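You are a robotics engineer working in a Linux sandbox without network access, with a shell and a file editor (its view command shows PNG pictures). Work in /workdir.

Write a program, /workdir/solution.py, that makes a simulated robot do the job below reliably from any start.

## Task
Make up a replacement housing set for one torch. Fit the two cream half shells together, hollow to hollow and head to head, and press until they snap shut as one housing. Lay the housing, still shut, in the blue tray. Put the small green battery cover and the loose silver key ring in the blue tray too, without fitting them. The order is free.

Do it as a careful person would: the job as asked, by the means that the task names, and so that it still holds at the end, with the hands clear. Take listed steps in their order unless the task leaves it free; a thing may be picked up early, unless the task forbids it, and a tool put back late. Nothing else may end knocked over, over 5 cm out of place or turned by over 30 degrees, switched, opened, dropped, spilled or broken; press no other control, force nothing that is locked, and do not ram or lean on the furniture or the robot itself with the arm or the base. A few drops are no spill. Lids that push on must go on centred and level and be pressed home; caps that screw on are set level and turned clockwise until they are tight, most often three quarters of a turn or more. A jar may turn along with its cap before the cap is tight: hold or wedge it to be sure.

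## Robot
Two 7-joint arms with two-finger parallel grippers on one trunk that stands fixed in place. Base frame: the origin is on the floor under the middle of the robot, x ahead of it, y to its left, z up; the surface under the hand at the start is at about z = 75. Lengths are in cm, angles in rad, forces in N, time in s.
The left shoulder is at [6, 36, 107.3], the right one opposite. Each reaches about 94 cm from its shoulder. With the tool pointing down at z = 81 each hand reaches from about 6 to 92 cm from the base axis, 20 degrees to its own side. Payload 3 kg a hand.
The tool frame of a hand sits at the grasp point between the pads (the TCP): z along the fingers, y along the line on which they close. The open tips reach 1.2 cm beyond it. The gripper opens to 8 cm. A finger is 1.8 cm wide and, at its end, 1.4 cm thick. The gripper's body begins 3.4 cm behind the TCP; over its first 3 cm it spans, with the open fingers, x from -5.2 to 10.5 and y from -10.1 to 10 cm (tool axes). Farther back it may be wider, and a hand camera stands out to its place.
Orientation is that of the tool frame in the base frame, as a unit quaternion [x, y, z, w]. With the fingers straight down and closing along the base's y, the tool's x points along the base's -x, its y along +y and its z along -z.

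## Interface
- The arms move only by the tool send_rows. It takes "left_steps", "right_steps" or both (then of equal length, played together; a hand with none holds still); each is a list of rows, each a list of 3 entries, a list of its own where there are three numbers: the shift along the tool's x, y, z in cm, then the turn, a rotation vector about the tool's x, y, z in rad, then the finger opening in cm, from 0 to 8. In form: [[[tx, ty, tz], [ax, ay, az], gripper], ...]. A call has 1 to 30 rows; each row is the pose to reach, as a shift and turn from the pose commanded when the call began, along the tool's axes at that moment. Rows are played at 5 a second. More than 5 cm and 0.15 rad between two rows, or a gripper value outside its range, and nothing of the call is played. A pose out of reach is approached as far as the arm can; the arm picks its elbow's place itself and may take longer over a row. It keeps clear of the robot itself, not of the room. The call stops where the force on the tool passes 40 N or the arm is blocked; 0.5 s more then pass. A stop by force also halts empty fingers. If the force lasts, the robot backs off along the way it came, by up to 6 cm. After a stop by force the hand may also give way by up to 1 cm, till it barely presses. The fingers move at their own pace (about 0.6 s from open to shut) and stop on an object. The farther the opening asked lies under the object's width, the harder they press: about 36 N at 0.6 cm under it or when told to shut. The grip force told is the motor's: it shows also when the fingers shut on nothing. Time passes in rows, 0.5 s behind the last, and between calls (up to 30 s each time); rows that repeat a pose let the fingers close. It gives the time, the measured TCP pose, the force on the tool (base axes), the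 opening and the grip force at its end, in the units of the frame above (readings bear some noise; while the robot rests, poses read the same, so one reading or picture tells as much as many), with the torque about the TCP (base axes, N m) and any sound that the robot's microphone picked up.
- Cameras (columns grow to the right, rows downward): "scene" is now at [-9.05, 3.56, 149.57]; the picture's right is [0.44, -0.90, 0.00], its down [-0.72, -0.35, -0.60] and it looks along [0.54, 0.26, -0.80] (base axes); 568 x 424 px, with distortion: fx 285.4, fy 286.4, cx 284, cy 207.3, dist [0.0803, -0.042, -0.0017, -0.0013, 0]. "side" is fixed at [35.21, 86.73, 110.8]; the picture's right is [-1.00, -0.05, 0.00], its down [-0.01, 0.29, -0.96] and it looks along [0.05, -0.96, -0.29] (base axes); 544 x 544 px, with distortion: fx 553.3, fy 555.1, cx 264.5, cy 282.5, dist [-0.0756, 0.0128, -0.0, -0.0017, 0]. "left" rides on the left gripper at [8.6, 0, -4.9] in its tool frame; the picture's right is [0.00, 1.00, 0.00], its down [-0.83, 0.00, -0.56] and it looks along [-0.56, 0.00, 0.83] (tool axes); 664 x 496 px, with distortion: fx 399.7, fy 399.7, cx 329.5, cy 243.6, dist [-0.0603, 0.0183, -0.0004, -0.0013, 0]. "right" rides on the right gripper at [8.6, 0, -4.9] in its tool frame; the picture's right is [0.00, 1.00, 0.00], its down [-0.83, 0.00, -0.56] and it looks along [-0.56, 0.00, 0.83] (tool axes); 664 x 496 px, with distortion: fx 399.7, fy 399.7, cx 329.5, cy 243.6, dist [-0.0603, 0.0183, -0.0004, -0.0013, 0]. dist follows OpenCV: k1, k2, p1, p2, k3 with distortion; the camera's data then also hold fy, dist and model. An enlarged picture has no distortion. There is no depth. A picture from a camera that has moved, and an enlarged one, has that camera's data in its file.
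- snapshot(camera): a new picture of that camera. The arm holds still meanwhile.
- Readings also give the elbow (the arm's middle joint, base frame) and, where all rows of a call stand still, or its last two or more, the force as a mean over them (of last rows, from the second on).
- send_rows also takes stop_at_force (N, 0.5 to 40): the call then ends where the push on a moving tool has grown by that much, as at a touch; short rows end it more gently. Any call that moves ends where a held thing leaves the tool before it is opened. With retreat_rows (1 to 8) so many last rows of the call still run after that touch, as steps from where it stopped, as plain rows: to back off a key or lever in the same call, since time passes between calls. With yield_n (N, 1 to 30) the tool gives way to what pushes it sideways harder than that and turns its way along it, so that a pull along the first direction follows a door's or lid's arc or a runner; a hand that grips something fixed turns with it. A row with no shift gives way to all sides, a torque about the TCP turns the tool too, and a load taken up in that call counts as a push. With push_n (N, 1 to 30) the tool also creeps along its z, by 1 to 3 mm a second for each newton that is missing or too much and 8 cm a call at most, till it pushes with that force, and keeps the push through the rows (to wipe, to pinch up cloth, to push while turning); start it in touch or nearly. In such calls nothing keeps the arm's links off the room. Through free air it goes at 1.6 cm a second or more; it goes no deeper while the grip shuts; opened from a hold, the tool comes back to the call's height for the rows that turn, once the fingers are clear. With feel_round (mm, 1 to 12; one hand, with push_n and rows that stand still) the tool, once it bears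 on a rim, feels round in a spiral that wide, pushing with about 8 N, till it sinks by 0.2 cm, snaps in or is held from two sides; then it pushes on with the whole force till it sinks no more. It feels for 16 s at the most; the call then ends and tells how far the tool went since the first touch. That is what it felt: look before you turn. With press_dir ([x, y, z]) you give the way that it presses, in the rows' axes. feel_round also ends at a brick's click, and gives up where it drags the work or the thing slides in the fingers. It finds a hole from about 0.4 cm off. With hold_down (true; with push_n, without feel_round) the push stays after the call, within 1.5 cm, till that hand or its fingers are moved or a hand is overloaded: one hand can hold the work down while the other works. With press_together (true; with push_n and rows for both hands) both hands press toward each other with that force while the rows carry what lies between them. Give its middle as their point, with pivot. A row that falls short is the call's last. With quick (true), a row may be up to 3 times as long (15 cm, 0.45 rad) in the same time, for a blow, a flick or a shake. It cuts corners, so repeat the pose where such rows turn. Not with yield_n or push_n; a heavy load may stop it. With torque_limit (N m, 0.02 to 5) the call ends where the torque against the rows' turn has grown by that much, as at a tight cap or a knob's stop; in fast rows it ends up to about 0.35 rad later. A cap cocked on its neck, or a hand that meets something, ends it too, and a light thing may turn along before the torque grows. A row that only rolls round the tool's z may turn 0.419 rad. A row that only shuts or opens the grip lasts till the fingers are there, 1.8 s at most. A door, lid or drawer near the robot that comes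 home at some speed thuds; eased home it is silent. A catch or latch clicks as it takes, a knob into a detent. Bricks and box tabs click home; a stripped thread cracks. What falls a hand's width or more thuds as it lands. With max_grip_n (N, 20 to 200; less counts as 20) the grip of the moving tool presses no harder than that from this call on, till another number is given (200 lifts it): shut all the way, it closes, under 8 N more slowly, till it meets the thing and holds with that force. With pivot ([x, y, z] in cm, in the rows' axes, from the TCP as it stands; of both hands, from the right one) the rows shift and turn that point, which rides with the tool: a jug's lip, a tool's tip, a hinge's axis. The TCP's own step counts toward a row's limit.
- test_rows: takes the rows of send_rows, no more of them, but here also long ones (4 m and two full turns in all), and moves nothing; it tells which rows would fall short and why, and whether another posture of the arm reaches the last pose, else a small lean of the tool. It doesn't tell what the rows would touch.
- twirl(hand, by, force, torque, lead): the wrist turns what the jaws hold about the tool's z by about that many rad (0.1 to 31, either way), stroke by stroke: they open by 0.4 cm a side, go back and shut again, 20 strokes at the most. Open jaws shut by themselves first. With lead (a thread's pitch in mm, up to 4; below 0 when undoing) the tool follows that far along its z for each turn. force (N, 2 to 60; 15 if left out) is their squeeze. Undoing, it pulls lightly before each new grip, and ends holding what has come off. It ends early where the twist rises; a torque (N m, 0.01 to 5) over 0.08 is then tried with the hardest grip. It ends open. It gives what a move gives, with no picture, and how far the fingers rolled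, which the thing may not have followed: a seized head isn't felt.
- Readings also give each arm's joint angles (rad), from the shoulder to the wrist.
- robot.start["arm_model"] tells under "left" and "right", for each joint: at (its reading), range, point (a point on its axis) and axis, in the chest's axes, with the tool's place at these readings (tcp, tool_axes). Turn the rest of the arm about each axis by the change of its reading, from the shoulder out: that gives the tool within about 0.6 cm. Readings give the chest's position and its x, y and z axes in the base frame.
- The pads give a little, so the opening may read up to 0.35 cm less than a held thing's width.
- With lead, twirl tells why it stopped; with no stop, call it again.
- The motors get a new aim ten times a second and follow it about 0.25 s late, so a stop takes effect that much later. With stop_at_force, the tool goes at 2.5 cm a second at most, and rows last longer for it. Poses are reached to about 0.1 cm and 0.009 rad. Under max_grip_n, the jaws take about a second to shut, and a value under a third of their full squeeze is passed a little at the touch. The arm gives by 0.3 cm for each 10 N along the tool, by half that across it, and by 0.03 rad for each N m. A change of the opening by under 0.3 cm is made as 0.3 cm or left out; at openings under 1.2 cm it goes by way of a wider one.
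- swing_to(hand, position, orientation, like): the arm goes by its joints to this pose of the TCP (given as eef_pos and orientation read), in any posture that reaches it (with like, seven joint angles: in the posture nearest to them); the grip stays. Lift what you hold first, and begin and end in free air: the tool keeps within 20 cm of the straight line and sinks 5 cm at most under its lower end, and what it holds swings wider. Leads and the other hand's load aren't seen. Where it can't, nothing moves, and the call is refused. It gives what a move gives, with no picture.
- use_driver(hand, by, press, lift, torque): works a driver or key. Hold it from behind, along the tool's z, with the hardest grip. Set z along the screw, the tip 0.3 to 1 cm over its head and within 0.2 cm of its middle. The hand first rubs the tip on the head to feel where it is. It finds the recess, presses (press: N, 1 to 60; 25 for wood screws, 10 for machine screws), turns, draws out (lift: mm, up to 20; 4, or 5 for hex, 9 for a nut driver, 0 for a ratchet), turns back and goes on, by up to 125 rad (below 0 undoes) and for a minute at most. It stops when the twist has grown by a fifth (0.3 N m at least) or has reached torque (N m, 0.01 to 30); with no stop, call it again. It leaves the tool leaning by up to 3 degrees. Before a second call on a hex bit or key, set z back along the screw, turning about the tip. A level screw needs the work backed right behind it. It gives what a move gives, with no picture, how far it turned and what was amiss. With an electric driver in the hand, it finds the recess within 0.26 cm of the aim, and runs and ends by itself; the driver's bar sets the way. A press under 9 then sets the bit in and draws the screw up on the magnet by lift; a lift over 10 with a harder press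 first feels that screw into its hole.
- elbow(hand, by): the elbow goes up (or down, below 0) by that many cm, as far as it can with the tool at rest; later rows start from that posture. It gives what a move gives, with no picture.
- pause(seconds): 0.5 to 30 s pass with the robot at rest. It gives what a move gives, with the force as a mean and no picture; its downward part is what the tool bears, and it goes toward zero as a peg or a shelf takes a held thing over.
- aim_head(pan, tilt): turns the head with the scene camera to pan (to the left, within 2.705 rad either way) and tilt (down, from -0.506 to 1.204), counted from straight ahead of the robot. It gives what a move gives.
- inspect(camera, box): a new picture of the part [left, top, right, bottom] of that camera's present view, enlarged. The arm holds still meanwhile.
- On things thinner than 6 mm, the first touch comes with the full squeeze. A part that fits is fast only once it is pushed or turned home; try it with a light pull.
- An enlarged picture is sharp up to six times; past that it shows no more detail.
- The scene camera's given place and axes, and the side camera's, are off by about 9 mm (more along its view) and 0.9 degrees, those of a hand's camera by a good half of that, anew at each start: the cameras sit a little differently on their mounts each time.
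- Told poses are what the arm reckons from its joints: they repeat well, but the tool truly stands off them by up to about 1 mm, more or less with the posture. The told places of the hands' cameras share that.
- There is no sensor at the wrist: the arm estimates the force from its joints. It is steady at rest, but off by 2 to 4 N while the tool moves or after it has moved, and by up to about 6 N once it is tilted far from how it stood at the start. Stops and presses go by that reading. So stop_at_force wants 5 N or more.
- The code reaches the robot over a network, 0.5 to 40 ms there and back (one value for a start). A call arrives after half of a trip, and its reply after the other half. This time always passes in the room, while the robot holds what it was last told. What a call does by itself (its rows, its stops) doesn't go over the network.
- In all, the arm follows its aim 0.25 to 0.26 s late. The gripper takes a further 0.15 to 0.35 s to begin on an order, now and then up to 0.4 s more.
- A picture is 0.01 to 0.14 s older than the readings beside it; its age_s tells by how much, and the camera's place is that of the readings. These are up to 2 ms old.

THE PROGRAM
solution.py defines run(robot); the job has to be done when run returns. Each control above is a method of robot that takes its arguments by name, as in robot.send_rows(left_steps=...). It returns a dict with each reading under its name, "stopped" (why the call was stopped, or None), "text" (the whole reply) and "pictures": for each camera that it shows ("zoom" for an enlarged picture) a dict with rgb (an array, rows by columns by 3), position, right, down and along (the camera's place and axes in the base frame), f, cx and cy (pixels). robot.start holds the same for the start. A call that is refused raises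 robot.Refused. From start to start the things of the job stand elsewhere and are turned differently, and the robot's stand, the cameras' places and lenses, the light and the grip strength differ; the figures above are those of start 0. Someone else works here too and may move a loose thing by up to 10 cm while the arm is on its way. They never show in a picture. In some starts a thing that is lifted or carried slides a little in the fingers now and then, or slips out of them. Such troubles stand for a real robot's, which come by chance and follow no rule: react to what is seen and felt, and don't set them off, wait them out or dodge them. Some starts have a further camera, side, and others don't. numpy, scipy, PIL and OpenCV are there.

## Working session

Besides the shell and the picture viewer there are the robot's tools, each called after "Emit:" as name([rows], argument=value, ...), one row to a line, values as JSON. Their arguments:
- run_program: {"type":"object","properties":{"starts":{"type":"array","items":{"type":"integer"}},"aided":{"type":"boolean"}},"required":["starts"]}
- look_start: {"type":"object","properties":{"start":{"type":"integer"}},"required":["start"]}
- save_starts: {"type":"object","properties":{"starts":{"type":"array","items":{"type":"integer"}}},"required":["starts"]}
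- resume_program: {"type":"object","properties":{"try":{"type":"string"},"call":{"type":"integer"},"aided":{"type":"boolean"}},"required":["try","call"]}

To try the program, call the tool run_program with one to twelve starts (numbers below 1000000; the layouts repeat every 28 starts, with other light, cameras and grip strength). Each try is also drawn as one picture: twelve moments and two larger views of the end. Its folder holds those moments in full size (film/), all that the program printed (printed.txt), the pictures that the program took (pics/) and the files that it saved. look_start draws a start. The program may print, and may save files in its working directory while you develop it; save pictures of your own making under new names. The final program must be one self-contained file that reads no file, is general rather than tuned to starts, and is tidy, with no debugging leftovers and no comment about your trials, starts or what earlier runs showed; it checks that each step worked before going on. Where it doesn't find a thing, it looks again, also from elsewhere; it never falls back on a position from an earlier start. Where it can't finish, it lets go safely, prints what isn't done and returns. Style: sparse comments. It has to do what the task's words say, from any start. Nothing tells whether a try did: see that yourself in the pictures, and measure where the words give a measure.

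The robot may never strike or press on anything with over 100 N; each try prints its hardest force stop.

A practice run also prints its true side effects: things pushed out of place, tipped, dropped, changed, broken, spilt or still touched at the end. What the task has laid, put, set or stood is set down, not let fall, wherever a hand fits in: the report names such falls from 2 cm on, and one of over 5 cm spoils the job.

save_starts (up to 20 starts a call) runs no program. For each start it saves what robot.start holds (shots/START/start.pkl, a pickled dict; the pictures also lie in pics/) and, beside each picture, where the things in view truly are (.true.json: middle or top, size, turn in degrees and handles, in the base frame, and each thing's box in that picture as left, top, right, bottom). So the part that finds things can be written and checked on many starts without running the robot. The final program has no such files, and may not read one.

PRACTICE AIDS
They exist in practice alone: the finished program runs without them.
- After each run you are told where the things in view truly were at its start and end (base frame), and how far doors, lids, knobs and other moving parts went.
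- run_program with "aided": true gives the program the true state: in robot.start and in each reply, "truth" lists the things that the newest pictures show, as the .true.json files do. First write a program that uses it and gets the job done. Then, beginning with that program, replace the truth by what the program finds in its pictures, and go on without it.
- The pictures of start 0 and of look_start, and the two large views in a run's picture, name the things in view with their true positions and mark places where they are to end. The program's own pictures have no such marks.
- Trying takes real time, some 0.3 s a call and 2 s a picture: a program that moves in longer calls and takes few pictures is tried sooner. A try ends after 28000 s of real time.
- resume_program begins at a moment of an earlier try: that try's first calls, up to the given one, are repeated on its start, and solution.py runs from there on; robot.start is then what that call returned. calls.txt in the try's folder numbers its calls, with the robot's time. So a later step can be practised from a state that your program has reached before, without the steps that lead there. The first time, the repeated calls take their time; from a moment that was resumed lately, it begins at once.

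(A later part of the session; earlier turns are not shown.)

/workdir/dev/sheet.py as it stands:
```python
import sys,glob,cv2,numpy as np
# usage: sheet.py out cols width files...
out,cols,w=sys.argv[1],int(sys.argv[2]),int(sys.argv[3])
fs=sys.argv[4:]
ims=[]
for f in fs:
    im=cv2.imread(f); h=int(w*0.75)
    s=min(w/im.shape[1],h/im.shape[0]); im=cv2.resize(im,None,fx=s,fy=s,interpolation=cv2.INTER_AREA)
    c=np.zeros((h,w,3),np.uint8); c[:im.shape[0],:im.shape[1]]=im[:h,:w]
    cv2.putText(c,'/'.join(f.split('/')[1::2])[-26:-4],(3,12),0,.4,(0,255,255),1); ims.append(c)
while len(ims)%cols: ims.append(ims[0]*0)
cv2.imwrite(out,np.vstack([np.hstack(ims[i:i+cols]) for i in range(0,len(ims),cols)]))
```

Emit:
run_program(starts=[296,297,298,299,300,301,302,303,304,305,306,307])

```text
start 296: the program ran to its end; ended at 197 s after 124 calls; force stops 0; side effects: none; picture: runs/078_start296/film.png
truly, at the start (base frame, cm): lower shell middle [36.0, -7.9, 75.7], turned 86.0 degrees; blue parts tray top [49.8, 13.6, 75.3], turned 179.0 degrees; battery cover middle [59.2, -6.3, 75.2], turned -76.0 degrees; blue parts tray middle [49.8, 13.6, 77.0], turned 179.0 degrees; key ring middle [67.2, -17.3, 75.1], turned 137.0 degrees; press lever middle [68.9, 21.2, 100.2], turned to -0.0 degrees (shut 0.0, open 100.0); press ram middle [74.0, 17.0, 91.0], slid to -0.0 (shut 0.0, open 5.2); screw jar middle [61.0, 36.0, 78.0], turned 90.0 degrees; torch button middle [68.0, 31.3, 76.4], slid to -0.0 (shut 0.0, open 0.1); torch middle [69.0, 32.0, 76.2], turned 159.0 degrees; tester power slider middle [85.3, 34.9, 81.7], slid to 0.0 (shut 0.0, open 1.0); kitchen scale middle [71.0, 49.0, 75.9], turned 90.0 degrees; steel parts dish middle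 [45.0, 42.0, 76.7], turned 90.0 degrees; light tester middle [91.0, 32.0, 78.1], turned 90.0 degrees; light module middle [73.1, -31.9, 75.5], turned -96.0 degrees; light module middle [73.4, -26.1, 75.7], turned -131.0 degrees
truly, at the end (base frame, cm): lower shell middle [46.4, 15.9, 76.1], turned 89.0 degrees; blue parts tray top [49.8, 13.7, 75.3], turned 179.0 degrees; battery cover middle [52.1, 14.7, 75.6], turned 179.0 degrees; blue parts tray middle [49.8, 13.7, 77.0], turned 179.0 degrees; key ring middle [51.9, 8.7, 75.5], turned 144.0 degrees; mating upper half middle [46.0, 15.9, 77.2], turned 89.0 degrees; press lever middle [68.9, 21.2, 100.2], turned to -0.0 degrees (shut 0.0, open 100.0); press ram middle [74.0, 17.0, 91.0], slid to -0.0 (shut 0.0, open 5.2); screw jar middle [61.0, 36.0, 78.0], turned 90.0 degrees; torch button middle [68.0, 31.3, 76.4], slid to -0.0 (shut 0.0, open 0.1); torch middle [69.0, 32.0, 76.2], turned 159.0 degrees; steel parts dish middle [45.0, 42.0, 76.7], turned 90.0 degrees; pliers middle [44.9, 53.8, 75.8], turned -180.0 degrees; tester power slider middle [85.3, 34.9, 81.7], slid to 0.0 (shut 0.0, open 1.0); light tester middle [91.0, 32.0, 78.1], turned 90.0 degrees; kitchen scale middle [71.0, 49.0, 75.9], turned 90.0 degrees
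truly, parts that move: press lever turns from 0 (shut) to 100 (open) degrees: -0 at the start, -0 to -0 on the way, -0 at the end; press ram slides from 0 (shut) to 52 (open) mm: -0 at the start, -0 to -0 on the way, -0 at the end; torch button slides from 0 (shut) to 1 (open) mm: -0 at the start, -0 to -0 on the way, -0 at the end; tester power slider slides from 0 (shut) to 10 (open) mm: 0 at the start, 0 to 0 on the way, 0 at the end; module switch slides from 0 (shut) to 0 (open) mm: -0 at the start, -0 to -0 on the way, -0 at the end
Trying again: the lower is not seen where it lay

start 297: the program ran to its end; ended at 200 s after 116 calls; force stops 0; side effects: none; picture: runs/078_start297/film.png
truly, at the start (base frame, cm): lower shell middle [45.6, -12.7, 75.7], turned 49.0 degrees; blue parts tray top [43.4, 17.0, 75.3], turned 110.0 degrees; battery cover middle [59.1, -22.9, 75.2], turned -94.0 degrees; blue parts tray middle [43.4, 17.0, 77.0], turned 110.0 degrees; key ring middle [60.1, -10.1, 75.1], turned -113.0 degrees; press lever middle [63.9, 26.2, 100.2], turned to -0.0 degrees (shut 0.0, open 100.0); press ram middle [69.0, 22.0, 91.0], slid to -0.0 (shut 0.0, open 5.2); mating upper half middle [47.8, -3.0, 75.7], turned 90.0 degrees; torch button middle [63.0, 36.2, 76.4], slid to -0.0 (shut 0.0, open 0.1); screw jar middle [56.0, 41.0, 78.0], turned 90.0 degrees; torch middle [64.0, 37.0, 76.2], turned 159.0 degrees; light module middle [68.4, -21.1, 75.7], turned -131.0 degrees; light module middle [68.1, -27.0, 75.5], turned -96.0 degrees; light module middle [71.6, -22.7, 75.7], turned -106.0 degrees; light module middle [72.3, -25.5, 75.7], turned 59.0 degrees; light module middle [72.0, -30.9, 75.5], turned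 -80.0 degrees
truly, at the end (base frame, cm): lower shell middle [40.5, 19.9, 76.1], turned 20.0 degrees; blue parts tray top [43.2, 17.2, 75.3], turned 110.0 degrees; battery cover middle [46.7, 21.6, 75.6], turned -152.0 degrees; blue parts tray middle [43.2, 17.2, 77.0], turned 110.0 degrees; key ring middle [44.5, 14.1, 75.5], turned -18.0 degrees; mating upper half middle [40.3, 20.3, 77.2], turned 20.0 degrees; press lever middle [63.9, 26.2, 100.2], turned to -0.0 degrees (shut 0.0, open 100.0); press ram middle [69.0, 22.0, 91.0], slid to -0.0 (shut 0.0, open 5.2); screw jar middle [56.0, 41.0, 78.0], turned 90.0 degrees; torch button middle [63.0, 36.2, 76.4], slid to -0.0 (shut 0.0, open 0.1); torch middle [64.0, 37.0, 76.2], turned 159.0 degrees; steel parts dish middle [40.0, 47.0, 76.7], turned 90.0 degrees; pliers middle [39.9, 58.8, 75.8], turned 180.0 degrees; tester power slider middle [80.3, 39.9, 81.7], slid to 0.0 (shut 0.0, open 1.0)
truly, parts that move: press lever turns from 0 (shut) to 100 (open) degrees: -0 at the start, -0 to -0 on the way, -0 at the end; press ram slides from 0 (shut) to 52 (open) mm: -0 at the start, -0 to -0 on the way, -0 at the end; torch button slides from 0 (shut) to 1 (open) mm: -0 at the start, -0 to -0 on the way, -0 at the end; tester power slider slides from 0 (shut) to 10 (open) mm: 0 at the start, 0 to 0 on the way, 0 at the end; module switch slides from 0 (shut) to 0 (open) mm: -0 at the start, -0 to -0 on the way, -0 at the end
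Trying again: stopped in row 6 (right hand): the held thing left the tool; the commanded pose is now the measured one

start 298: the program ran to its end; ended at 199 s after 113 calls; force stops 0; side effects: none; picture: runs/078_start298/film.png
truly, at the start (base frame, cm): lower shell middle [45.4, 1.8, 75.7], turned 71.0 degrees; blue parts tray top [39.3, 24.8, 75.3], turned 109.0 degrees; battery cover middle [60.2, -14.1, 75.2], turned 172.0 degrees; blue parts tray middle [39.3, 24.8, 77.0], turned 109.0 degrees; key ring middle [65.2, -27.0, 75.1], turned 121.0 degrees; press lever middle [68.9, 26.2, 100.2], turned to -0.0 degrees (shut 0.0, open 100.0); press ram middle [74.0, 22.0, 91.0], slid to -0.0 (shut 0.0, open 5.2); light module middle [73.1, -26.9, 75.5], turned -96.0 degrees; light module middle [73.4, -21.1, 75.7], turned -131.0 degrees; light module middle [77.3, -25.5, 75.7], turned 59.0 degrees; light module middle [77.0, -30.9, 75.5], turned -80.0 degrees; light module middle [76.6, -22.7, 75.7], turned -106.0 degrees; torch middle [72.8, -45.2, 76.2], turned 64.0 degrees; light module middle [81.5, -27.5, 75.7], turned -95.0 degrees; light module middle [81.3, -23.7, 75.7], turned -144.0 degrees; light module middle [83.0, -21.3, 75.8], turned -68.0 degrees
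truly, at the end (base frame, cm): lower shell middle [39.4, 27.5, 76.1], turned -161.0 degrees; blue parts tray top [39.3, 24.9, 75.3], turned 109.0 degrees; battery cover middle [38.6, 21.5, 75.6], turned -71.0 degrees; blue parts tray middle [39.3, 24.9, 77.0], turned 109.0 degrees; key ring middle [43.8, 23.9, 75.5], turned 166.0 degrees; mating upper half middle [39.5, 27.0, 77.2], turned -161.0 degrees; steel parts dish middle [45.0, 47.0, 76.7], turned 90.0 degrees; screw jar middle [61.0, 41.0, 78.0], turned 90.0 degrees; press lever middle [68.9, 26.2, 100.2], turned to -0.0 degrees (shut 0.0, open 100.0); torch button middle [68.0, 36.3, 76.4], slid to -0.0 (shut 0.0, open 0.1); press ram middle [74.0, 22.0, 91.0], slid to -0.0 (shut 0.0, open 5.2); torch middle [69.0, 37.0, 76.2], turned 159.0 degrees; pliers middle [44.9, 58.8, 75.8], turned -180.0 degrees
truly, parts that move: press lever turns from 0 (shut) to 100 (open) degrees: -0 at the start, -0 to -0 on the way, -0 at the end; press ram slides from 0 (shut) to 52 (open) mm: -0 at the start, -0 to -0 on the way, -0 at the end; torch button slides from 0 (shut) to 1 (open) mm: -0 at the start, -0 to -0 on the way, -0 at the end; module switch slides from 0 (shut) to 0 (open) mm: -0 at the start, -0 to -0 on the way, -0 at the end

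start 299: the program ran to its end; ended at 212 s after 124 calls; force stops 0; side effects: none; picture: runs/078_start299/film.png
truly, at the start (base frame, cm): lower shell middle [43.0, -6.3, 75.7], turned -127.0 degrees; blue parts tray top [45.3, 25.1, 75.3], turned 23.0 degrees; battery cover middle [64.0, -17.7, 75.2], turned 137.0 degrees; blue parts tray middle [45.3, 25.1, 77.0], turned 23.0 degrees; key ring middle [73.1, -15.6, 75.1], turned 118.0 degrees; press lever middle [73.9, 26.2, 100.2], turned to -0.0 degrees (shut 0.0, open 100.0); light module middle [78.1, -26.9, 75.5], turned -96.0 degrees; light module middle [78.4, -21.1, 75.7], turned -131.0 degrees; press ram middle [79.0, 22.0, 91.0], slid to -0.0 (shut 0.0, open 5.2); light module middle [82.3, -25.5, 75.7], turned 59.0 degrees; light module middle [81.6, -22.7, 75.7], turned -106.0 degrees; light module middle [82.0, -30.9, 75.5], turned -80.0 degrees; light module middle [86.5, -27.5, 75.7], turned -95.0 degrees; light module middle [86.3, -23.7, 75.7], turned -144.0 degrees; torch middle [77.8, -45.2, 76.2], turned 64.0 degrees; light module middle [88.0, -21.3, 75.8], turned -68.0 degrees
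truly, at the end (base frame, cm): lower shell middle [43.8, 29.4, 76.1], turned -157.0 degrees; blue parts tray top [45.3, 25.1, 75.3], turned 23.0 degrees; battery cover middle [44.2, 20.4, 75.6], turned -158.0 degrees; blue parts tray middle [45.3, 25.1, 77.0], turned 23.0 degrees; key ring middle [49.4, 21.3, 75.5], turned 152.0 degrees; mating upper half middle [44.0, 29.0, 77.2], turned -157.0 degrees; steel parts dish middle [50.0, 47.0, 76.7], turned 90.0 degrees; screw jar middle [66.0, 41.0, 78.0], turned 90.0 degrees; press lever middle [73.9, 26.2, 100.2], turned to -0.0 degrees (shut 0.0, open 100.0); torch button middle [73.0, 36.3, 76.4], slid to -0.0 (shut 0.0, open 0.1); press ram middle [79.0, 22.0, 91.0], slid to -0.0 (shut 0.0, open 5.2); torch middle [74.0, 37.0, 76.2], turned 159.0 degrees; pliers middle [49.9, 58.8, 75.8], turned -180.0 degrees; kitchen scale middle [76.0, 54.0, 75.9], turned 90.0 degrees
truly, parts that move: press lever turns from 0 (shut) to 100 (open) degrees: -0 at the start, -0 to -0 on the way, -0 at the end; press ram slides from 0 (shut) to 52 (open) mm: -0 at the start, -0 to -0 on the way, -0 at the end; torch button slides from 0 (shut) to 1 (open) mm: -0 at the start, -0 to -0 on the way, -0 at the end; module switch slides from 0 (shut) to 0 (open) mm: -0 at the start, -0 to -0 on the way, -0 at the end; tester power slider slides from 0 (shut) to 10 (open) mm: 0 at the start, 0 to 0 on the way, 0 at the end

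start 300: the program ran to its end; ended at 231 s after 130 calls; force stops 0; side effects: none; picture: runs/078_start300/film.png
truly, at the start (base frame, cm): lower shell middle [45.7, -7.2, 75.7], turned 122.0 degrees; blue parts tray top [46.6, 22.0, 75.3], turned -131.0 degrees; battery cover middle [63.5, 3.7, 75.2], turned 108.0 degrees; blue parts tray middle [46.6, 22.0, 77.0], turned -131.0 degrees; key ring middle [62.3, -0.5, 75.1], turned 166.0 degrees; press lever middle [73.9, 31.2, 100.2], turned to -0.0 degrees (shut 0.0, open 100.0); steel parts dish middle [50.0, 52.0, 76.7], turned 90.0 degrees; press ram middle [79.0, 27.0, 91.0], slid to -0.0 (shut 0.0, open 5.2); screw jar middle [66.0, 46.0, 78.0], turned 90.0 degrees; mating upper half middle [57.8, 2.0, 75.7], turned 90.0 degrees; torch button middle [73.0, 41.3, 76.4], slid to -0.0 (shut 0.0, open 0.1); torch middle [74.0, 42.0, 76.2], turned 159.0 degrees; light module middle [78.4, -16.1, 75.7], turned -131.0 degrees; light module middle [78.1, -21.9, 75.5], turned -96.0 degrees; pliers middle [49.9, 63.8, 75.8], turned -180.0 degrees; light module middle [81.6, -17.7, 75.7], turned -106.0 degrees
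truly, at the end (base frame, cm): lower shell middle [43.4, 25.2, 76.1], turned -131.0 degrees; blue parts tray top [46.5, 22.1, 75.3], turned -132.0 degrees; battery cover middle [50.0, 23.1, 75.6], turned 48.0 degrees; blue parts tray middle [46.5, 22.1, 77.0], turned -132.0 degrees; key ring middle [49.2, 17.4, 75.7], turned -167.0 degrees; mating upper half middle [43.8, 24.9, 77.2], turned -131.0 degrees; press lever middle [73.9, 31.2, 100.2], turned to -0.0 degrees (shut 0.0, open 100.0); press ram middle [79.0, 27.0, 91.0], slid to -0.0 (shut 0.0, open 5.2); steel parts dish middle [50.0, 52.0, 76.7], turned 90.0 degrees; screw jar middle [66.0, 46.0, 78.0], turned 90.0 degrees; torch button middle [73.0, 41.3, 76.4], slid to -0.0 (shut 0.0, open 0.1); torch middle [74.0, 42.0, 76.2], turned 159.0 degrees; pliers middle [49.9, 63.8, 75.8], turned -180.0 degrees
truly, parts that move: press lever turns from 0 (shut) to 100 (open) degrees: -0 at the start, -0 to -0 on the way, -0 at the end; press ram slides from 0 (shut) to 52 (open) mm: -0 at the start, -0 to -0 on the way, -0 at the end; torch button slides from 0 (shut) to 1 (open) mm: -0 at the start, -0 to -0 on the way, -0 at the end; tuck box lid turns from 0 (shut) to 150 (open) degrees: -0 at the start, -0 to -0 on the way, -0 at the end

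start 301: the program ran to its end; ended at 202 s after 125 calls; force stops 0; side effects: none; picture: runs/078_start301/film.png
truly, at the start (base frame, cm): lower shell middle [45.7, -32.7, 75.7], turned 57.0 degrees; blue parts tray top [52.6, 8.9, 75.3], turned 94.0 degrees; battery cover middle [61.3, -9.0, 75.2], turned -59.0 degrees; blue parts tray middle [52.6, 8.9, 77.0], turned 94.0 degrees; key ring middle [64.4, -23.1, 75.1], turned 141.0 degrees; press lever middle [68.9, 21.2, 100.2], turned to -0.0 degrees (shut 0.0, open 100.0); press ram middle [74.0, 17.0, 91.0], slid to -0.0 (shut 0.0, open 5.2); mating upper half middle [52.8, -8.0, 75.7], turned 90.0 degrees; screw jar middle [61.0, 36.0, 78.0], turned 90.0 degrees; light module middle [73.1, -32.0, 75.5], turned -96.0 degrees; torch button middle [68.0, 31.2, 76.4], slid to -0.0 (shut 0.0, open 0.1); light module middle [73.4, -26.1, 75.7], turned -131.0 degrees; torch middle [69.0, 32.0, 76.2], turned 159.0 degrees; steel parts dish middle [45.0, 42.0, 76.7], turned 90.0 degrees; light module middle [77.3, -30.5, 75.7], turned 59.0 degrees; light module middle [76.6, -27.7, 75.7], turned -106.0 degrees
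truly, at the end (base frame, cm): lower shell middle [50.6, 12.4, 76.1], turned 4.0 degrees; blue parts tray top [52.5, 8.9, 75.3], turned 94.0 degrees; battery cover middle [48.8, 6.9, 75.6], turned -86.0 degrees; blue parts tray middle [52.5, 8.9, 77.0], turned 94.0 degrees; key ring middle [53.7, 5.9, 75.5], turned 146.0 degrees; mating upper half middle [50.6, 12.8, 77.2], turned 4.0 degrees; press lever middle [68.9, 21.2, 100.2], turned to -0.0 degrees (shut 0.0, open 100.0); press ram middle [74.0, 17.0, 91.0], slid to -0.0 (shut 0.0, open 5.2); torch button middle [68.0, 31.2, 76.4], slid to -0.0 (shut 0.0, open 0.1); screw jar middle [61.0, 36.0, 78.0], turned 90.0 degrees; torch middle [69.0, 32.0, 76.2], turned 159.0 degrees; steel parts dish middle [45.0, 42.0, 76.7], turned 90.0 degrees; pliers middle [44.9, 53.8, 75.8], turned 180.0 degrees; light tester middle [91.0, 32.0, 78.1], turned 90.0 degrees; light module middle [73.4, -26.1, 75.7], turned -131.0 degrees
truly, parts that move: press lever turns from 0 (shut) to 100 (open) degrees: -0 at the start, -0 to -0 on the way, -0 at the end; press ram slides from 0 (shut) to 52 (open) mm: -0 at the start, -0 to -0 on the way, -0 at the end; torch button slides from 0 (shut) to 1 (open) mm: -0 at the start, -0 to -0 on the way, -0 at the end; module switch slides from 0 (shut) to 0 (open) mm: -0 at the start, -0 to -0 on the way, -0 at the end
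Trying again: stopped in row 9 (right hand): the held thing left the tool; the commanded pose is now the measured one

start 302: the program ran to its end; ended at 176 s after 102 calls; force stops 0; side effects: none; picture: runs/078_start302/film.png
truly, at the start (base frame, cm): lower shell middle [40.5, 3.0, 75.7], turned -179.0 degrees; blue parts tray top [48.9, 28.1, 75.3], turned -129.0 degrees; battery cover middle [61.0, -10.5, 75.2], turned -91.0 degrees; blue parts tray middle [48.9, 28.1, 77.0], turned -129.0 degrees; key ring middle [58.4, -22.2, 75.1], turned 166.0 degrees; press lever middle [68.9, 31.2, 100.2], turned to -0.0 degrees (shut 0.0, open 100.0); press ram middle [74.0, 27.0, 91.0], slid to -0.0 (shut 0.0, open 5.2); light module middle [73.1, -21.9, 75.5], turned -96.0 degrees; light module middle [73.4, -16.1, 75.7], turned -131.0 degrees; light module middle [77.3, -20.5, 75.7], turned 59.0 degrees; light module middle [76.6, -17.7, 75.7], turned -106.0 degrees; light module middle [77.0, -25.9, 75.5], turned -80.0 degrees; light module middle [81.5, -22.5, 75.7], turned -95.0 degrees; light module middle [81.3, -18.7, 75.7], turned -144.0 degrees; torch middle [72.8, -40.2, 76.2], turned 64.0 degrees; light module middle [83.0, -16.3, 75.8], turned -68.0 degrees
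truly, at the end (base frame, cm): lower shell middle [45.2, 31.3, 76.1], turned -128.0 degrees; blue parts tray top [49.1, 28.5, 75.3], turned -128.0 degrees; battery cover middle [48.9, 27.1, 75.6], turned -38.0 degrees; blue parts tray middle [49.1, 28.5, 77.0], turned -128.0 degrees; key ring middle [50.6, 21.2, 75.5], turned 62.0 degrees; mating upper half middle [45.6, 31.1, 77.2], turned -128.0 degrees; press lever middle [68.9, 31.2, 100.2], turned to -0.0 degrees (shut 0.0, open 100.0); press ram middle [74.0, 27.0, 91.0], slid to -0.0 (shut 0.0, open 5.2); screw jar middle [61.0, 46.0, 78.0], turned 90.0 degrees; steel parts dish middle [45.0, 52.0, 76.7], turned 90.0 degrees; torch middle [69.0, 42.0, 76.2], turned 159.0 degrees; pliers middle [44.9, 63.8, 75.8], turned -180.0 degrees; kitchen scale middle [71.0, 59.0, 75.9], turned 90.0 degrees; tester power slider middle [85.3, 44.9, 81.7], slid to 0.0 (shut 0.0, open 1.0); light tester middle [91.0, 42.0, 78.1], turned 90.0 degrees
truly, parts that move: press lever turns from 0 (shut) to 100 (open) degrees: -0 at the start, -0 to -0 on the way, -0 at the end; press ram slides from 0 (shut) to 52 (open) mm: -0 at the start, -0 to -0 on the way, -0 at the end; torch button slides from 0 (shut) to 1 (open) mm: -0 at the start, -0 to -0 on the way, -0 at the end; tester power slider slides from 0 (shut) to 10 (open) mm: 0 at the start, 0 to 0 on the way, 0 at the end; module switch slides from 0 (shut) to 0 (open) mm: -0 at the start, -0 to -0 on the way, -0 at the end
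Trying again: stopped in row 25 (right hand): the held thing left the tool; the commanded pose is now the measured one

start 303: the program ran to its end; ended at 204 s after 117 calls; force stops 0; side effects: none; picture: runs/078_start303/film.png
truly, at the start (base frame, cm): lower shell middle [35.3, -3.7, 75.7], turned -126.0 degrees; blue parts tray top [40.0, 19.5, 75.3], turned -16.0 degrees; battery cover middle [52.7, -3.9, 75.2], turned -26.0 degrees; blue parts tray middle [40.0, 19.5, 77.0], turned -16.0 degrees; key ring middle [54.3, -27.3, 75.1], turned 108.0 degrees; press lever middle [63.9, 26.2, 100.2], turned to -0.0 degrees (shut 0.0, open 100.0); light module middle [68.1, -26.9, 75.5], turned -96.0 degrees; light module middle [72.0, -30.9, 75.5], turned -80.0 degrees; light module middle [72.3, -25.5, 75.7], turned 59.0 degrees; light module middle [68.4, -21.1, 75.7], turned -131.0 degrees; press ram middle [69.0, 22.0, 91.0], slid to -0.0 (shut 0.0, open 5.2); light module middle [71.6, -22.7, 75.7], turned -106.0 degrees; light module middle [76.5, -27.5, 75.7], turned -95.0 degrees; light module middle [76.3, -23.7, 75.7], turned -144.0 degrees; torch middle [67.8, -45.2, 76.2], turned 64.0 degrees; light module middle [80.3, -28.3, 76.8], turned -43.0 degrees
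truly, at the end (base frame, cm): lower shell middle [41.6, 25.0, 76.1], turned -16.0 degrees; blue parts tray top [40.1, 19.5, 75.3], turned -16.0 degrees; battery cover middle [36.6, 19.5, 75.6], turned -17.0 degrees; blue parts tray middle [40.1, 19.5, 77.0], turned -16.0 degrees; key ring middle [40.5, 14.3, 75.5], turned 21.0 degrees; mating upper half middle [41.7, 25.5, 77.2], turned -16.0 degrees; press lever middle [63.9, 26.2, 100.2], turned to -0.0 degrees (shut 0.0, open 100.0); press ram middle [69.0, 22.0, 91.0], slid to -0.0 (shut 0.0, open 5.2); screw jar middle [56.0, 41.0, 78.0], turned 90.0 degrees; steel parts dish middle [40.0, 47.0, 76.7], turned 90.0 degrees; torch button middle [63.0, 36.3, 76.4], slid to -0.0 (shut 0.0, open 0.1); torch middle [64.0, 37.0, 76.2], turned 159.0 degrees; pliers middle [39.9, 58.8, 75.8], turned -180.0 degrees
truly, parts that move: press lever turns from 0 (shut) to 100 (open) degrees: -0 at the start, -0 to -0 on the way, -0 at the end; press ram slides from 0 (shut) to 52 (open) mm: -0 at the start, -0 to -0 on the way, -0 at the end; torch button slides from 0 (shut) to 1 (open) mm: -0 at the start, -0 to -0 on the way, -0 at the end; tester power slider slides from 0 (shut) to 10 (open) mm: 0 at the start, 0 to 0 on the way, 0 at the end; module switch slides from 0 (shut) to 0 (open) mm: -0 at the start, -0 to -0 on the way, -0 at the end
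Trying again: the ring is not held

start 304: the program ran to its end; ended at 308 s after 172 calls; force stops 0; side effects: none; picture: runs/078_start304/film.png
truly, at the start (base frame, cm): lower shell middle [42.7, -17.5, 75.7], turned 94.0 degrees; blue parts tray top [40.3, 28.1, 75.3], turned 67.0 degrees; battery cover middle [67.6, -19.3, 75.2], turned 32.0 degrees; blue parts tray middle [40.3, 28.1, 77.0], turned 67.0 degrees; key ring middle [61.4, -14.5, 75.1], turned 31.0 degrees; press lever middle [68.9, 26.2, 100.2], turned to -0.0 degrees (shut 0.0, open 100.0); press ram middle [74.0, 22.0, 91.0], slid to -0.0 (shut 0.0, open 5.2); light module middle [73.4, -21.1, 75.7], turned -131.0 degrees; mating upper half middle [52.8, -3.0, 75.7], turned 90.0 degrees; light module middle [73.1, -26.9, 75.5], turned -96.0 degrees; light module middle [76.6, -22.7, 75.7], turned -106.0 degrees; light module middle [77.3, -25.5, 75.7], turned 59.0 degrees; screw jar middle [61.0, 41.0, 78.0], turned 90.0 degrees; light module middle [77.0, -30.9, 75.5], turned -80.0 degrees; torch middle [69.0, 37.0, 76.2], turned 159.0 degrees; light module middle [81.3, -23.7, 75.7], turned -144.0 degrees
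truly, at the end (base frame, cm): lower shell middle [40.0, 32.2, 76.1], turned -23.0 degrees; blue parts tray top [40.1, 28.3, 75.3], turned 66.0 degrees; battery cover middle [37.7, 27.1, 75.6], turned 66.0 degrees; blue parts tray middle [40.1, 28.3, 77.0], turned 66.0 degrees; key ring middle [42.7, 23.7, 75.7], turned 123.0 degrees; mating upper half middle [40.1, 32.6, 77.2], turned -23.0 degrees; steel parts dish middle [45.0, 47.0, 76.7], turned 90.0 degrees; screw jar middle [61.0, 41.0, 78.0], turned 90.0 degrees; press lever middle [68.9, 26.2, 100.2], turned to -0.0 degrees (shut 0.0, open 100.0); torch middle [69.0, 37.0, 76.2], turned 159.0 degrees; press ram middle [74.0, 22.0, 91.0], slid to -0.0 (shut 0.0, open 5.2); pliers middle [44.9, 58.8, 75.8], turned -180.0 degrees; kitchen scale middle [71.0, 54.0, 75.9], turned 90.0 degrees
truly, parts that move: press lever turns from 0 (shut) to 100 (open) degrees: -0 at the start, -0 to -0 on the way, -0 at the end; press ram slides from 0 (shut) to 52 (open) mm: -0 at the start, -0 to -0 on the way, -0 at the end; torch button slides from 0 (shut) to 1 (open) mm: -0 at the start, -0 to -0 on the way, -0 at the end; module switch slides from 0 (shut) to 0 (open) mm: -0 at the start, -0 to -0 on the way, -0 at the end
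Trying again: the upper is not held

start 305: the program ran to its end; ended at 213 s after 130 calls; force stops 0; side effects: key ring was let fall 4 cm into its place; picture: runs/078_start305/film.png
truly, at the start (base frame, cm): lower shell middle [54.1, -12.2, 75.7], turned -17.0 degrees; blue parts tray top [49.6, 20.0, 75.3], turned 44.0 degrees; battery cover middle [58.9, -19.5, 75.2], turned 6.0 degrees; blue parts tray middle [49.6, 20.0, 77.0], turned 44.0 degrees; key ring middle [58.9, -36.1, 75.1], turned -113.0 degrees; press lever middle [68.9, 26.2, 100.2], turned to -0.0 degrees (shut 0.0, open 100.0); press ram middle [74.0, 22.0, 91.0], slid to -0.0 (shut 0.0, open 5.2); mating upper half middle [52.8, -3.0, 75.7], turned 90.0 degrees; screw jar middle [61.0, 41.0, 78.0], turned 90.0 degrees; light module middle [73.1, -26.9, 75.5], turned -96.0 degrees; light module middle [73.4, -21.1, 75.7], turned -131.0 degrees; torch button middle [68.0, 36.3, 76.4], slid to -0.0 (shut 0.0, open 0.1); light module middle [77.3, -25.5, 75.7], turned 59.0 degrees; light module middle [76.6, -22.7, 75.7], turned -106.0 degrees; light module middle [77.0, -30.9, 75.5], turned -80.0 degrees; torch middle [69.0, 37.0, 76.2], turned 159.0 degrees
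truly, at the end (base frame, cm): lower shell middle [45.7, 24.1, 76.1], turned 44.0 degrees; blue parts tray top [49.5, 20.2, 75.3], turned 44.0 degrees; battery cover middle [51.7, 19.5, 75.6], turned 43.0 degrees; blue parts tray middle [49.5, 20.2, 77.0], turned 44.0 degrees; key ring middle [49.8, 13.3, 75.5], turned 143.0 degrees; mating upper half middle [45.4, 24.5, 77.2], turned 44.0 degrees; press lever middle [68.9, 26.2, 100.2], turned to -0.0 degrees (shut 0.0, open 100.0); press ram middle [74.0, 22.0, 91.0], slid to -0.0 (shut 0.0, open 5.2); screw jar middle [61.0, 41.0, 78.0], turned 90.0 degrees; torch button middle [68.0, 36.3, 76.4], slid to -0.0 (shut 0.0, open 0.1); torch middle [69.0, 37.0, 76.2], turned 159.0 degrees; steel parts dish middle [45.0, 47.0, 76.7], turned 90.0 degrees; pliers middle [44.9, 58.8, 75.8], turned -180.0 degrees; tester power slider middle [85.3, 39.9, 81.7], slid to 0.0 (shut 0.0, open 1.0); light tester middle [91.0, 37.0, 78.1], turned 90.0 degrees; kitchen scale middle [71.0, 54.0, 75.9], turned 90.0 degrees
truly, parts that move: press lever turns from 0 (shut) to 100 (open) degrees: -0 at the start, -0 to -0 on the way, -0 at the end; press ram slides from 0 (shut) to 52 (open) mm: -0 at the start, -0 to -0 on the way, -0 at the end; torch button slides from 0 (shut) to 1 (open) mm: -0 at the start, -0 to -0 on the way, -0 at the end; tester power slider slides from 0 (shut) to 10 (open) mm: 0 at the start, 0 to 0 on the way, 0 at the end; module switch slides from 0 (shut) to 0 (open) mm: -0 at the start, -0 to -0 on the way, -0 at the end
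Trying again: stopped in row 14 (right hand): the held thing left the tool; the commanded pose is now the measured one
Trying again: stopped in row 27 (right hand): the held thing left the tool; the commanded pose is now the measured one

start 306: the program ran to its end; ended at 209 s after 118 calls; force stops 0; side effects: none; picture: runs/078_start306/film.png
truly, at the start (base frame, cm): lower shell middle [37.1, -14.8, 75.7], turned 50.0 degrees; blue parts tray top [40.7, 23.9, 75.3], turned -65.0 degrees; battery cover middle [61.4, -8.0, 75.2], turned 14.0 degrees; blue parts tray middle [40.7, 23.9, 77.0], turned -65.0 degrees; key ring middle [58.7, -21.6, 75.1], turned 88.0 degrees; press lever middle [68.9, 26.2, 100.2], turned to -0.0 degrees (shut 0.0, open 100.0); press ram middle [74.0, 22.0, 91.0], slid to -0.0 (shut 0.0, open 5.2); light module middle [73.1, -26.9, 75.5], turned -96.0 degrees; light module middle [73.4, -21.1, 75.7], turned -131.0 degrees; mating upper half middle [52.8, -3.0, 75.7], turned 90.0 degrees; light module middle [77.3, -25.5, 75.7], turned 59.0 degrees; light module middle [76.6, -22.7, 75.7], turned -106.0 degrees; light module middle [77.0, -30.9, 75.5], turned -80.0 degrees; torch middle [72.8, -45.2, 76.2], turned 64.0 degrees; light module middle [81.5, -27.5, 75.7], turned -95.0 degrees; light module middle [81.3, -23.7, 75.7], turned -144.0 degrees
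truly, at the end (base frame, cm): lower shell middle [41.2, 28.0, 76.1], turned 25.0 degrees; blue parts tray top [40.6, 24.0, 75.3], turned -66.0 degrees; battery cover middle [44.7, 22.4, 75.6], turned 115.0 degrees; blue parts tray middle [40.6, 24.0, 77.0], turned -66.0 degrees; key ring middle [39.2, 19.8, 75.5], turned 172.0 degrees; mating upper half middle [40.9, 28.4, 77.2], turned 25.0 degrees; steel parts dish middle [45.0, 47.0, 76.7], turned 90.0 degrees; screw jar middle [61.0, 41.0, 78.0], turned 90.0 degrees; press lever middle [68.9, 26.2, 100.2], turned to -0.0 degrees (shut 0.0, open 100.0); press ram middle [74.0, 22.0, 91.0], slid to -0.0 (shut 0.0, open 5.2); torch middle [69.0, 37.0, 76.2], turned 159.0 degrees; pliers middle [44.9, 58.8, 75.8], turned -180.0 degrees
truly, parts that move: press lever turns from 0 (shut) to 100 (open) degrees: -0 at the start, -0 to -0 on the way, -0 at the end; press ram slides from 0 (shut) to 52 (open) mm: -0 at the start, -0 to -0 on the way, -0 at the end; torch button slides from 0 (shut) to 1 (open) mm: -0 at the start, -0 to -0 on the way, -0 at the end; module switch slides from 0 (shut) to 0 (open) mm: -0 at the start, -0 to -0 on the way, -0 at the end; tester power slider slides from 0 (shut) to 10 (open) mm: 0 at the start, 0 to 0 on the way, 0 at the end

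start 307: the program ran to its end; ended at 212 s after 119 calls; force stops 0; side effects: none; picture: runs/078_start307/film.png
truly, at the start (base frame, cm): lower shell middle [34.1, -19.3, 75.7], turned -72.0 degrees; blue parts tray top [51.7, 25.1, 75.3], turned 7.0 degrees; battery cover middle [64.0, -1.9, 75.2], turned 43.0 degrees; blue parts tray middle [51.7, 25.1, 77.0], turned 7.0 degrees; key ring middle [57.9, -28.6, 75.1], turned -125.0 degrees; press lever middle [68.9, 31.2, 100.2], turned to -0.0 degrees (shut 0.0, open 100.0); light module middle [73.1, -21.9, 75.5], turned -96.0 degrees; light module middle [73.4, -16.1, 75.7], turned -131.0 degrees; light module middle [77.3, -20.5, 75.7], turned 59.0 degrees; press ram middle [74.0, 27.0, 91.0], slid to -0.0 (shut 0.0, open 5.2); light module middle [77.0, -25.9, 75.5], turned -80.0 degrees; light module middle [76.6, -17.7, 75.7], turned -106.0 degrees; light module middle [81.5, -22.5, 75.7], turned -95.0 degrees; light module middle [81.3, -18.7, 75.7], turned -144.0 degrees; torch middle [72.8, -40.2, 76.2], turned 64.0 degrees; light module middle [85.3, -23.3, 76.8], turned -43.0 degrees
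truly, at the end (base frame, cm): lower shell middle [49.1, 26.9, 76.1], turned -83.0 degrees; blue parts tray top [51.7, 25.3, 75.3], turned 7.0 degrees; battery cover middle [53.7, 25.4, 75.6], turned 6.0 degrees; blue parts tray middle [51.7, 25.3, 77.0], turned 7.0 degrees; key ring middle [50.4, 19.8, 75.5], turned -33.0 degrees; mating upper half middle [49.5, 27.0, 77.2], turned -83.0 degrees; press lever middle [68.9, 31.2, 100.2], turned to -0.0 degrees (shut 0.0, open 100.0); press ram middle [74.0, 27.0, 91.0], slid to -0.0 (shut 0.0, open 5.2); screw jar middle [61.0, 46.0, 78.0], turned 90.0 degrees; torch button middle [68.0, 41.3, 76.4], slid to -0.0 (shut 0.0, open 0.1); torch middle [69.0, 42.0, 76.2], turned 159.0 degrees; steel parts dish middle [45.0, 52.0, 76.7], turned 90.0 degrees; tester power slider middle [85.3, 44.9, 81.7], slid to 0.0 (shut 0.0, open 1.0); light tester middle [91.0, 42.0, 78.1], turned 90.0 degrees; pliers middle [44.9, 63.8, 75.8], turned -180.0 degrees; kitchen scale middle [71.0, 59.0, 75.9], turned 90.0 degrees
truly, parts that move: press lever turns from 0 (shut) to 100 (open) degrees: -0 at the start, -0 to -0 on the way, -0 at the end; press ram slides from 0 (shut) to 52 (open) mm: -0 at the start, -0 to -0 on the way, -0 at the end; torch button slides from 0 (shut) to 1 (open) mm: -0 at the start, -0 to -0 on the way, -0 at the end; tester power slider slides from 0 (shut) to 10 (open) mm: 0 at the start, 0 to 0 on the way, 0 at the end; module switch slides from 0 (shut) to 0 (open) mm: -0 at the start, -0 to -0 on the way, -0 at the end
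```

```bash
cd /workdir && cat dev/rev.py && python3 dev/rev.py 078; for s in runs/078_*; do echo $s; cat $s/printed.txt | cut -c1-150; done
```

```text
import sys,glob,os,re
run=sys.argv[1]
rs=sorted(glob.glob(f'runs/{run}_start*'))
for r in rs:
    if os.path.exists(r+'/log.txt'):
        L=open(r+'/log.txt').read().splitlines()
        print(r[9:],'presses',sum(l.startswith('   touch') for l in L),'drags',[l.split()[1] for l in L if l.startswith('drag')],[l.split()[0] for l in L if 'heard' in l and l.startswith('   ')],[l for l in L if l.startswith('left')][0][5:])
os.system('python3 dev/sheet.py dev/m.png 4 330 '+' '.join(sorted(glob.glob(r+'/pics/*_right.png'))[-1] for r in rs))
runs/078_start296
Trying again: the lower is not seen where it lay
runs/078_start297
Trying again: stopped in row 6 (right hand): the held thing left the tool; the commanded pose is now the measured one
runs/078_start298
runs/078_start299
runs/078_start300
runs/078_start301
Trying again: stopped in row 9 (right hand): the held thing left the tool; the commanded pose is now the measured one
runs/078_start302
Trying again: stopped in row 25 (right hand): the held thing left the tool; the commanded pose is now the measured one
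runs/078_start303
Trying again: the ring is not held
runs/078_start304
Trying again: the upper is not held
runs/078_start305
Trying again: stopped in row 14 (right hand): the held thing left the tool; the commanded pose is now the measured one
Trying again: stopped in row 27 (right hand): the held thing left the tool; the commanded pose is now the measured one
runs/078_start306
runs/078_start307
```

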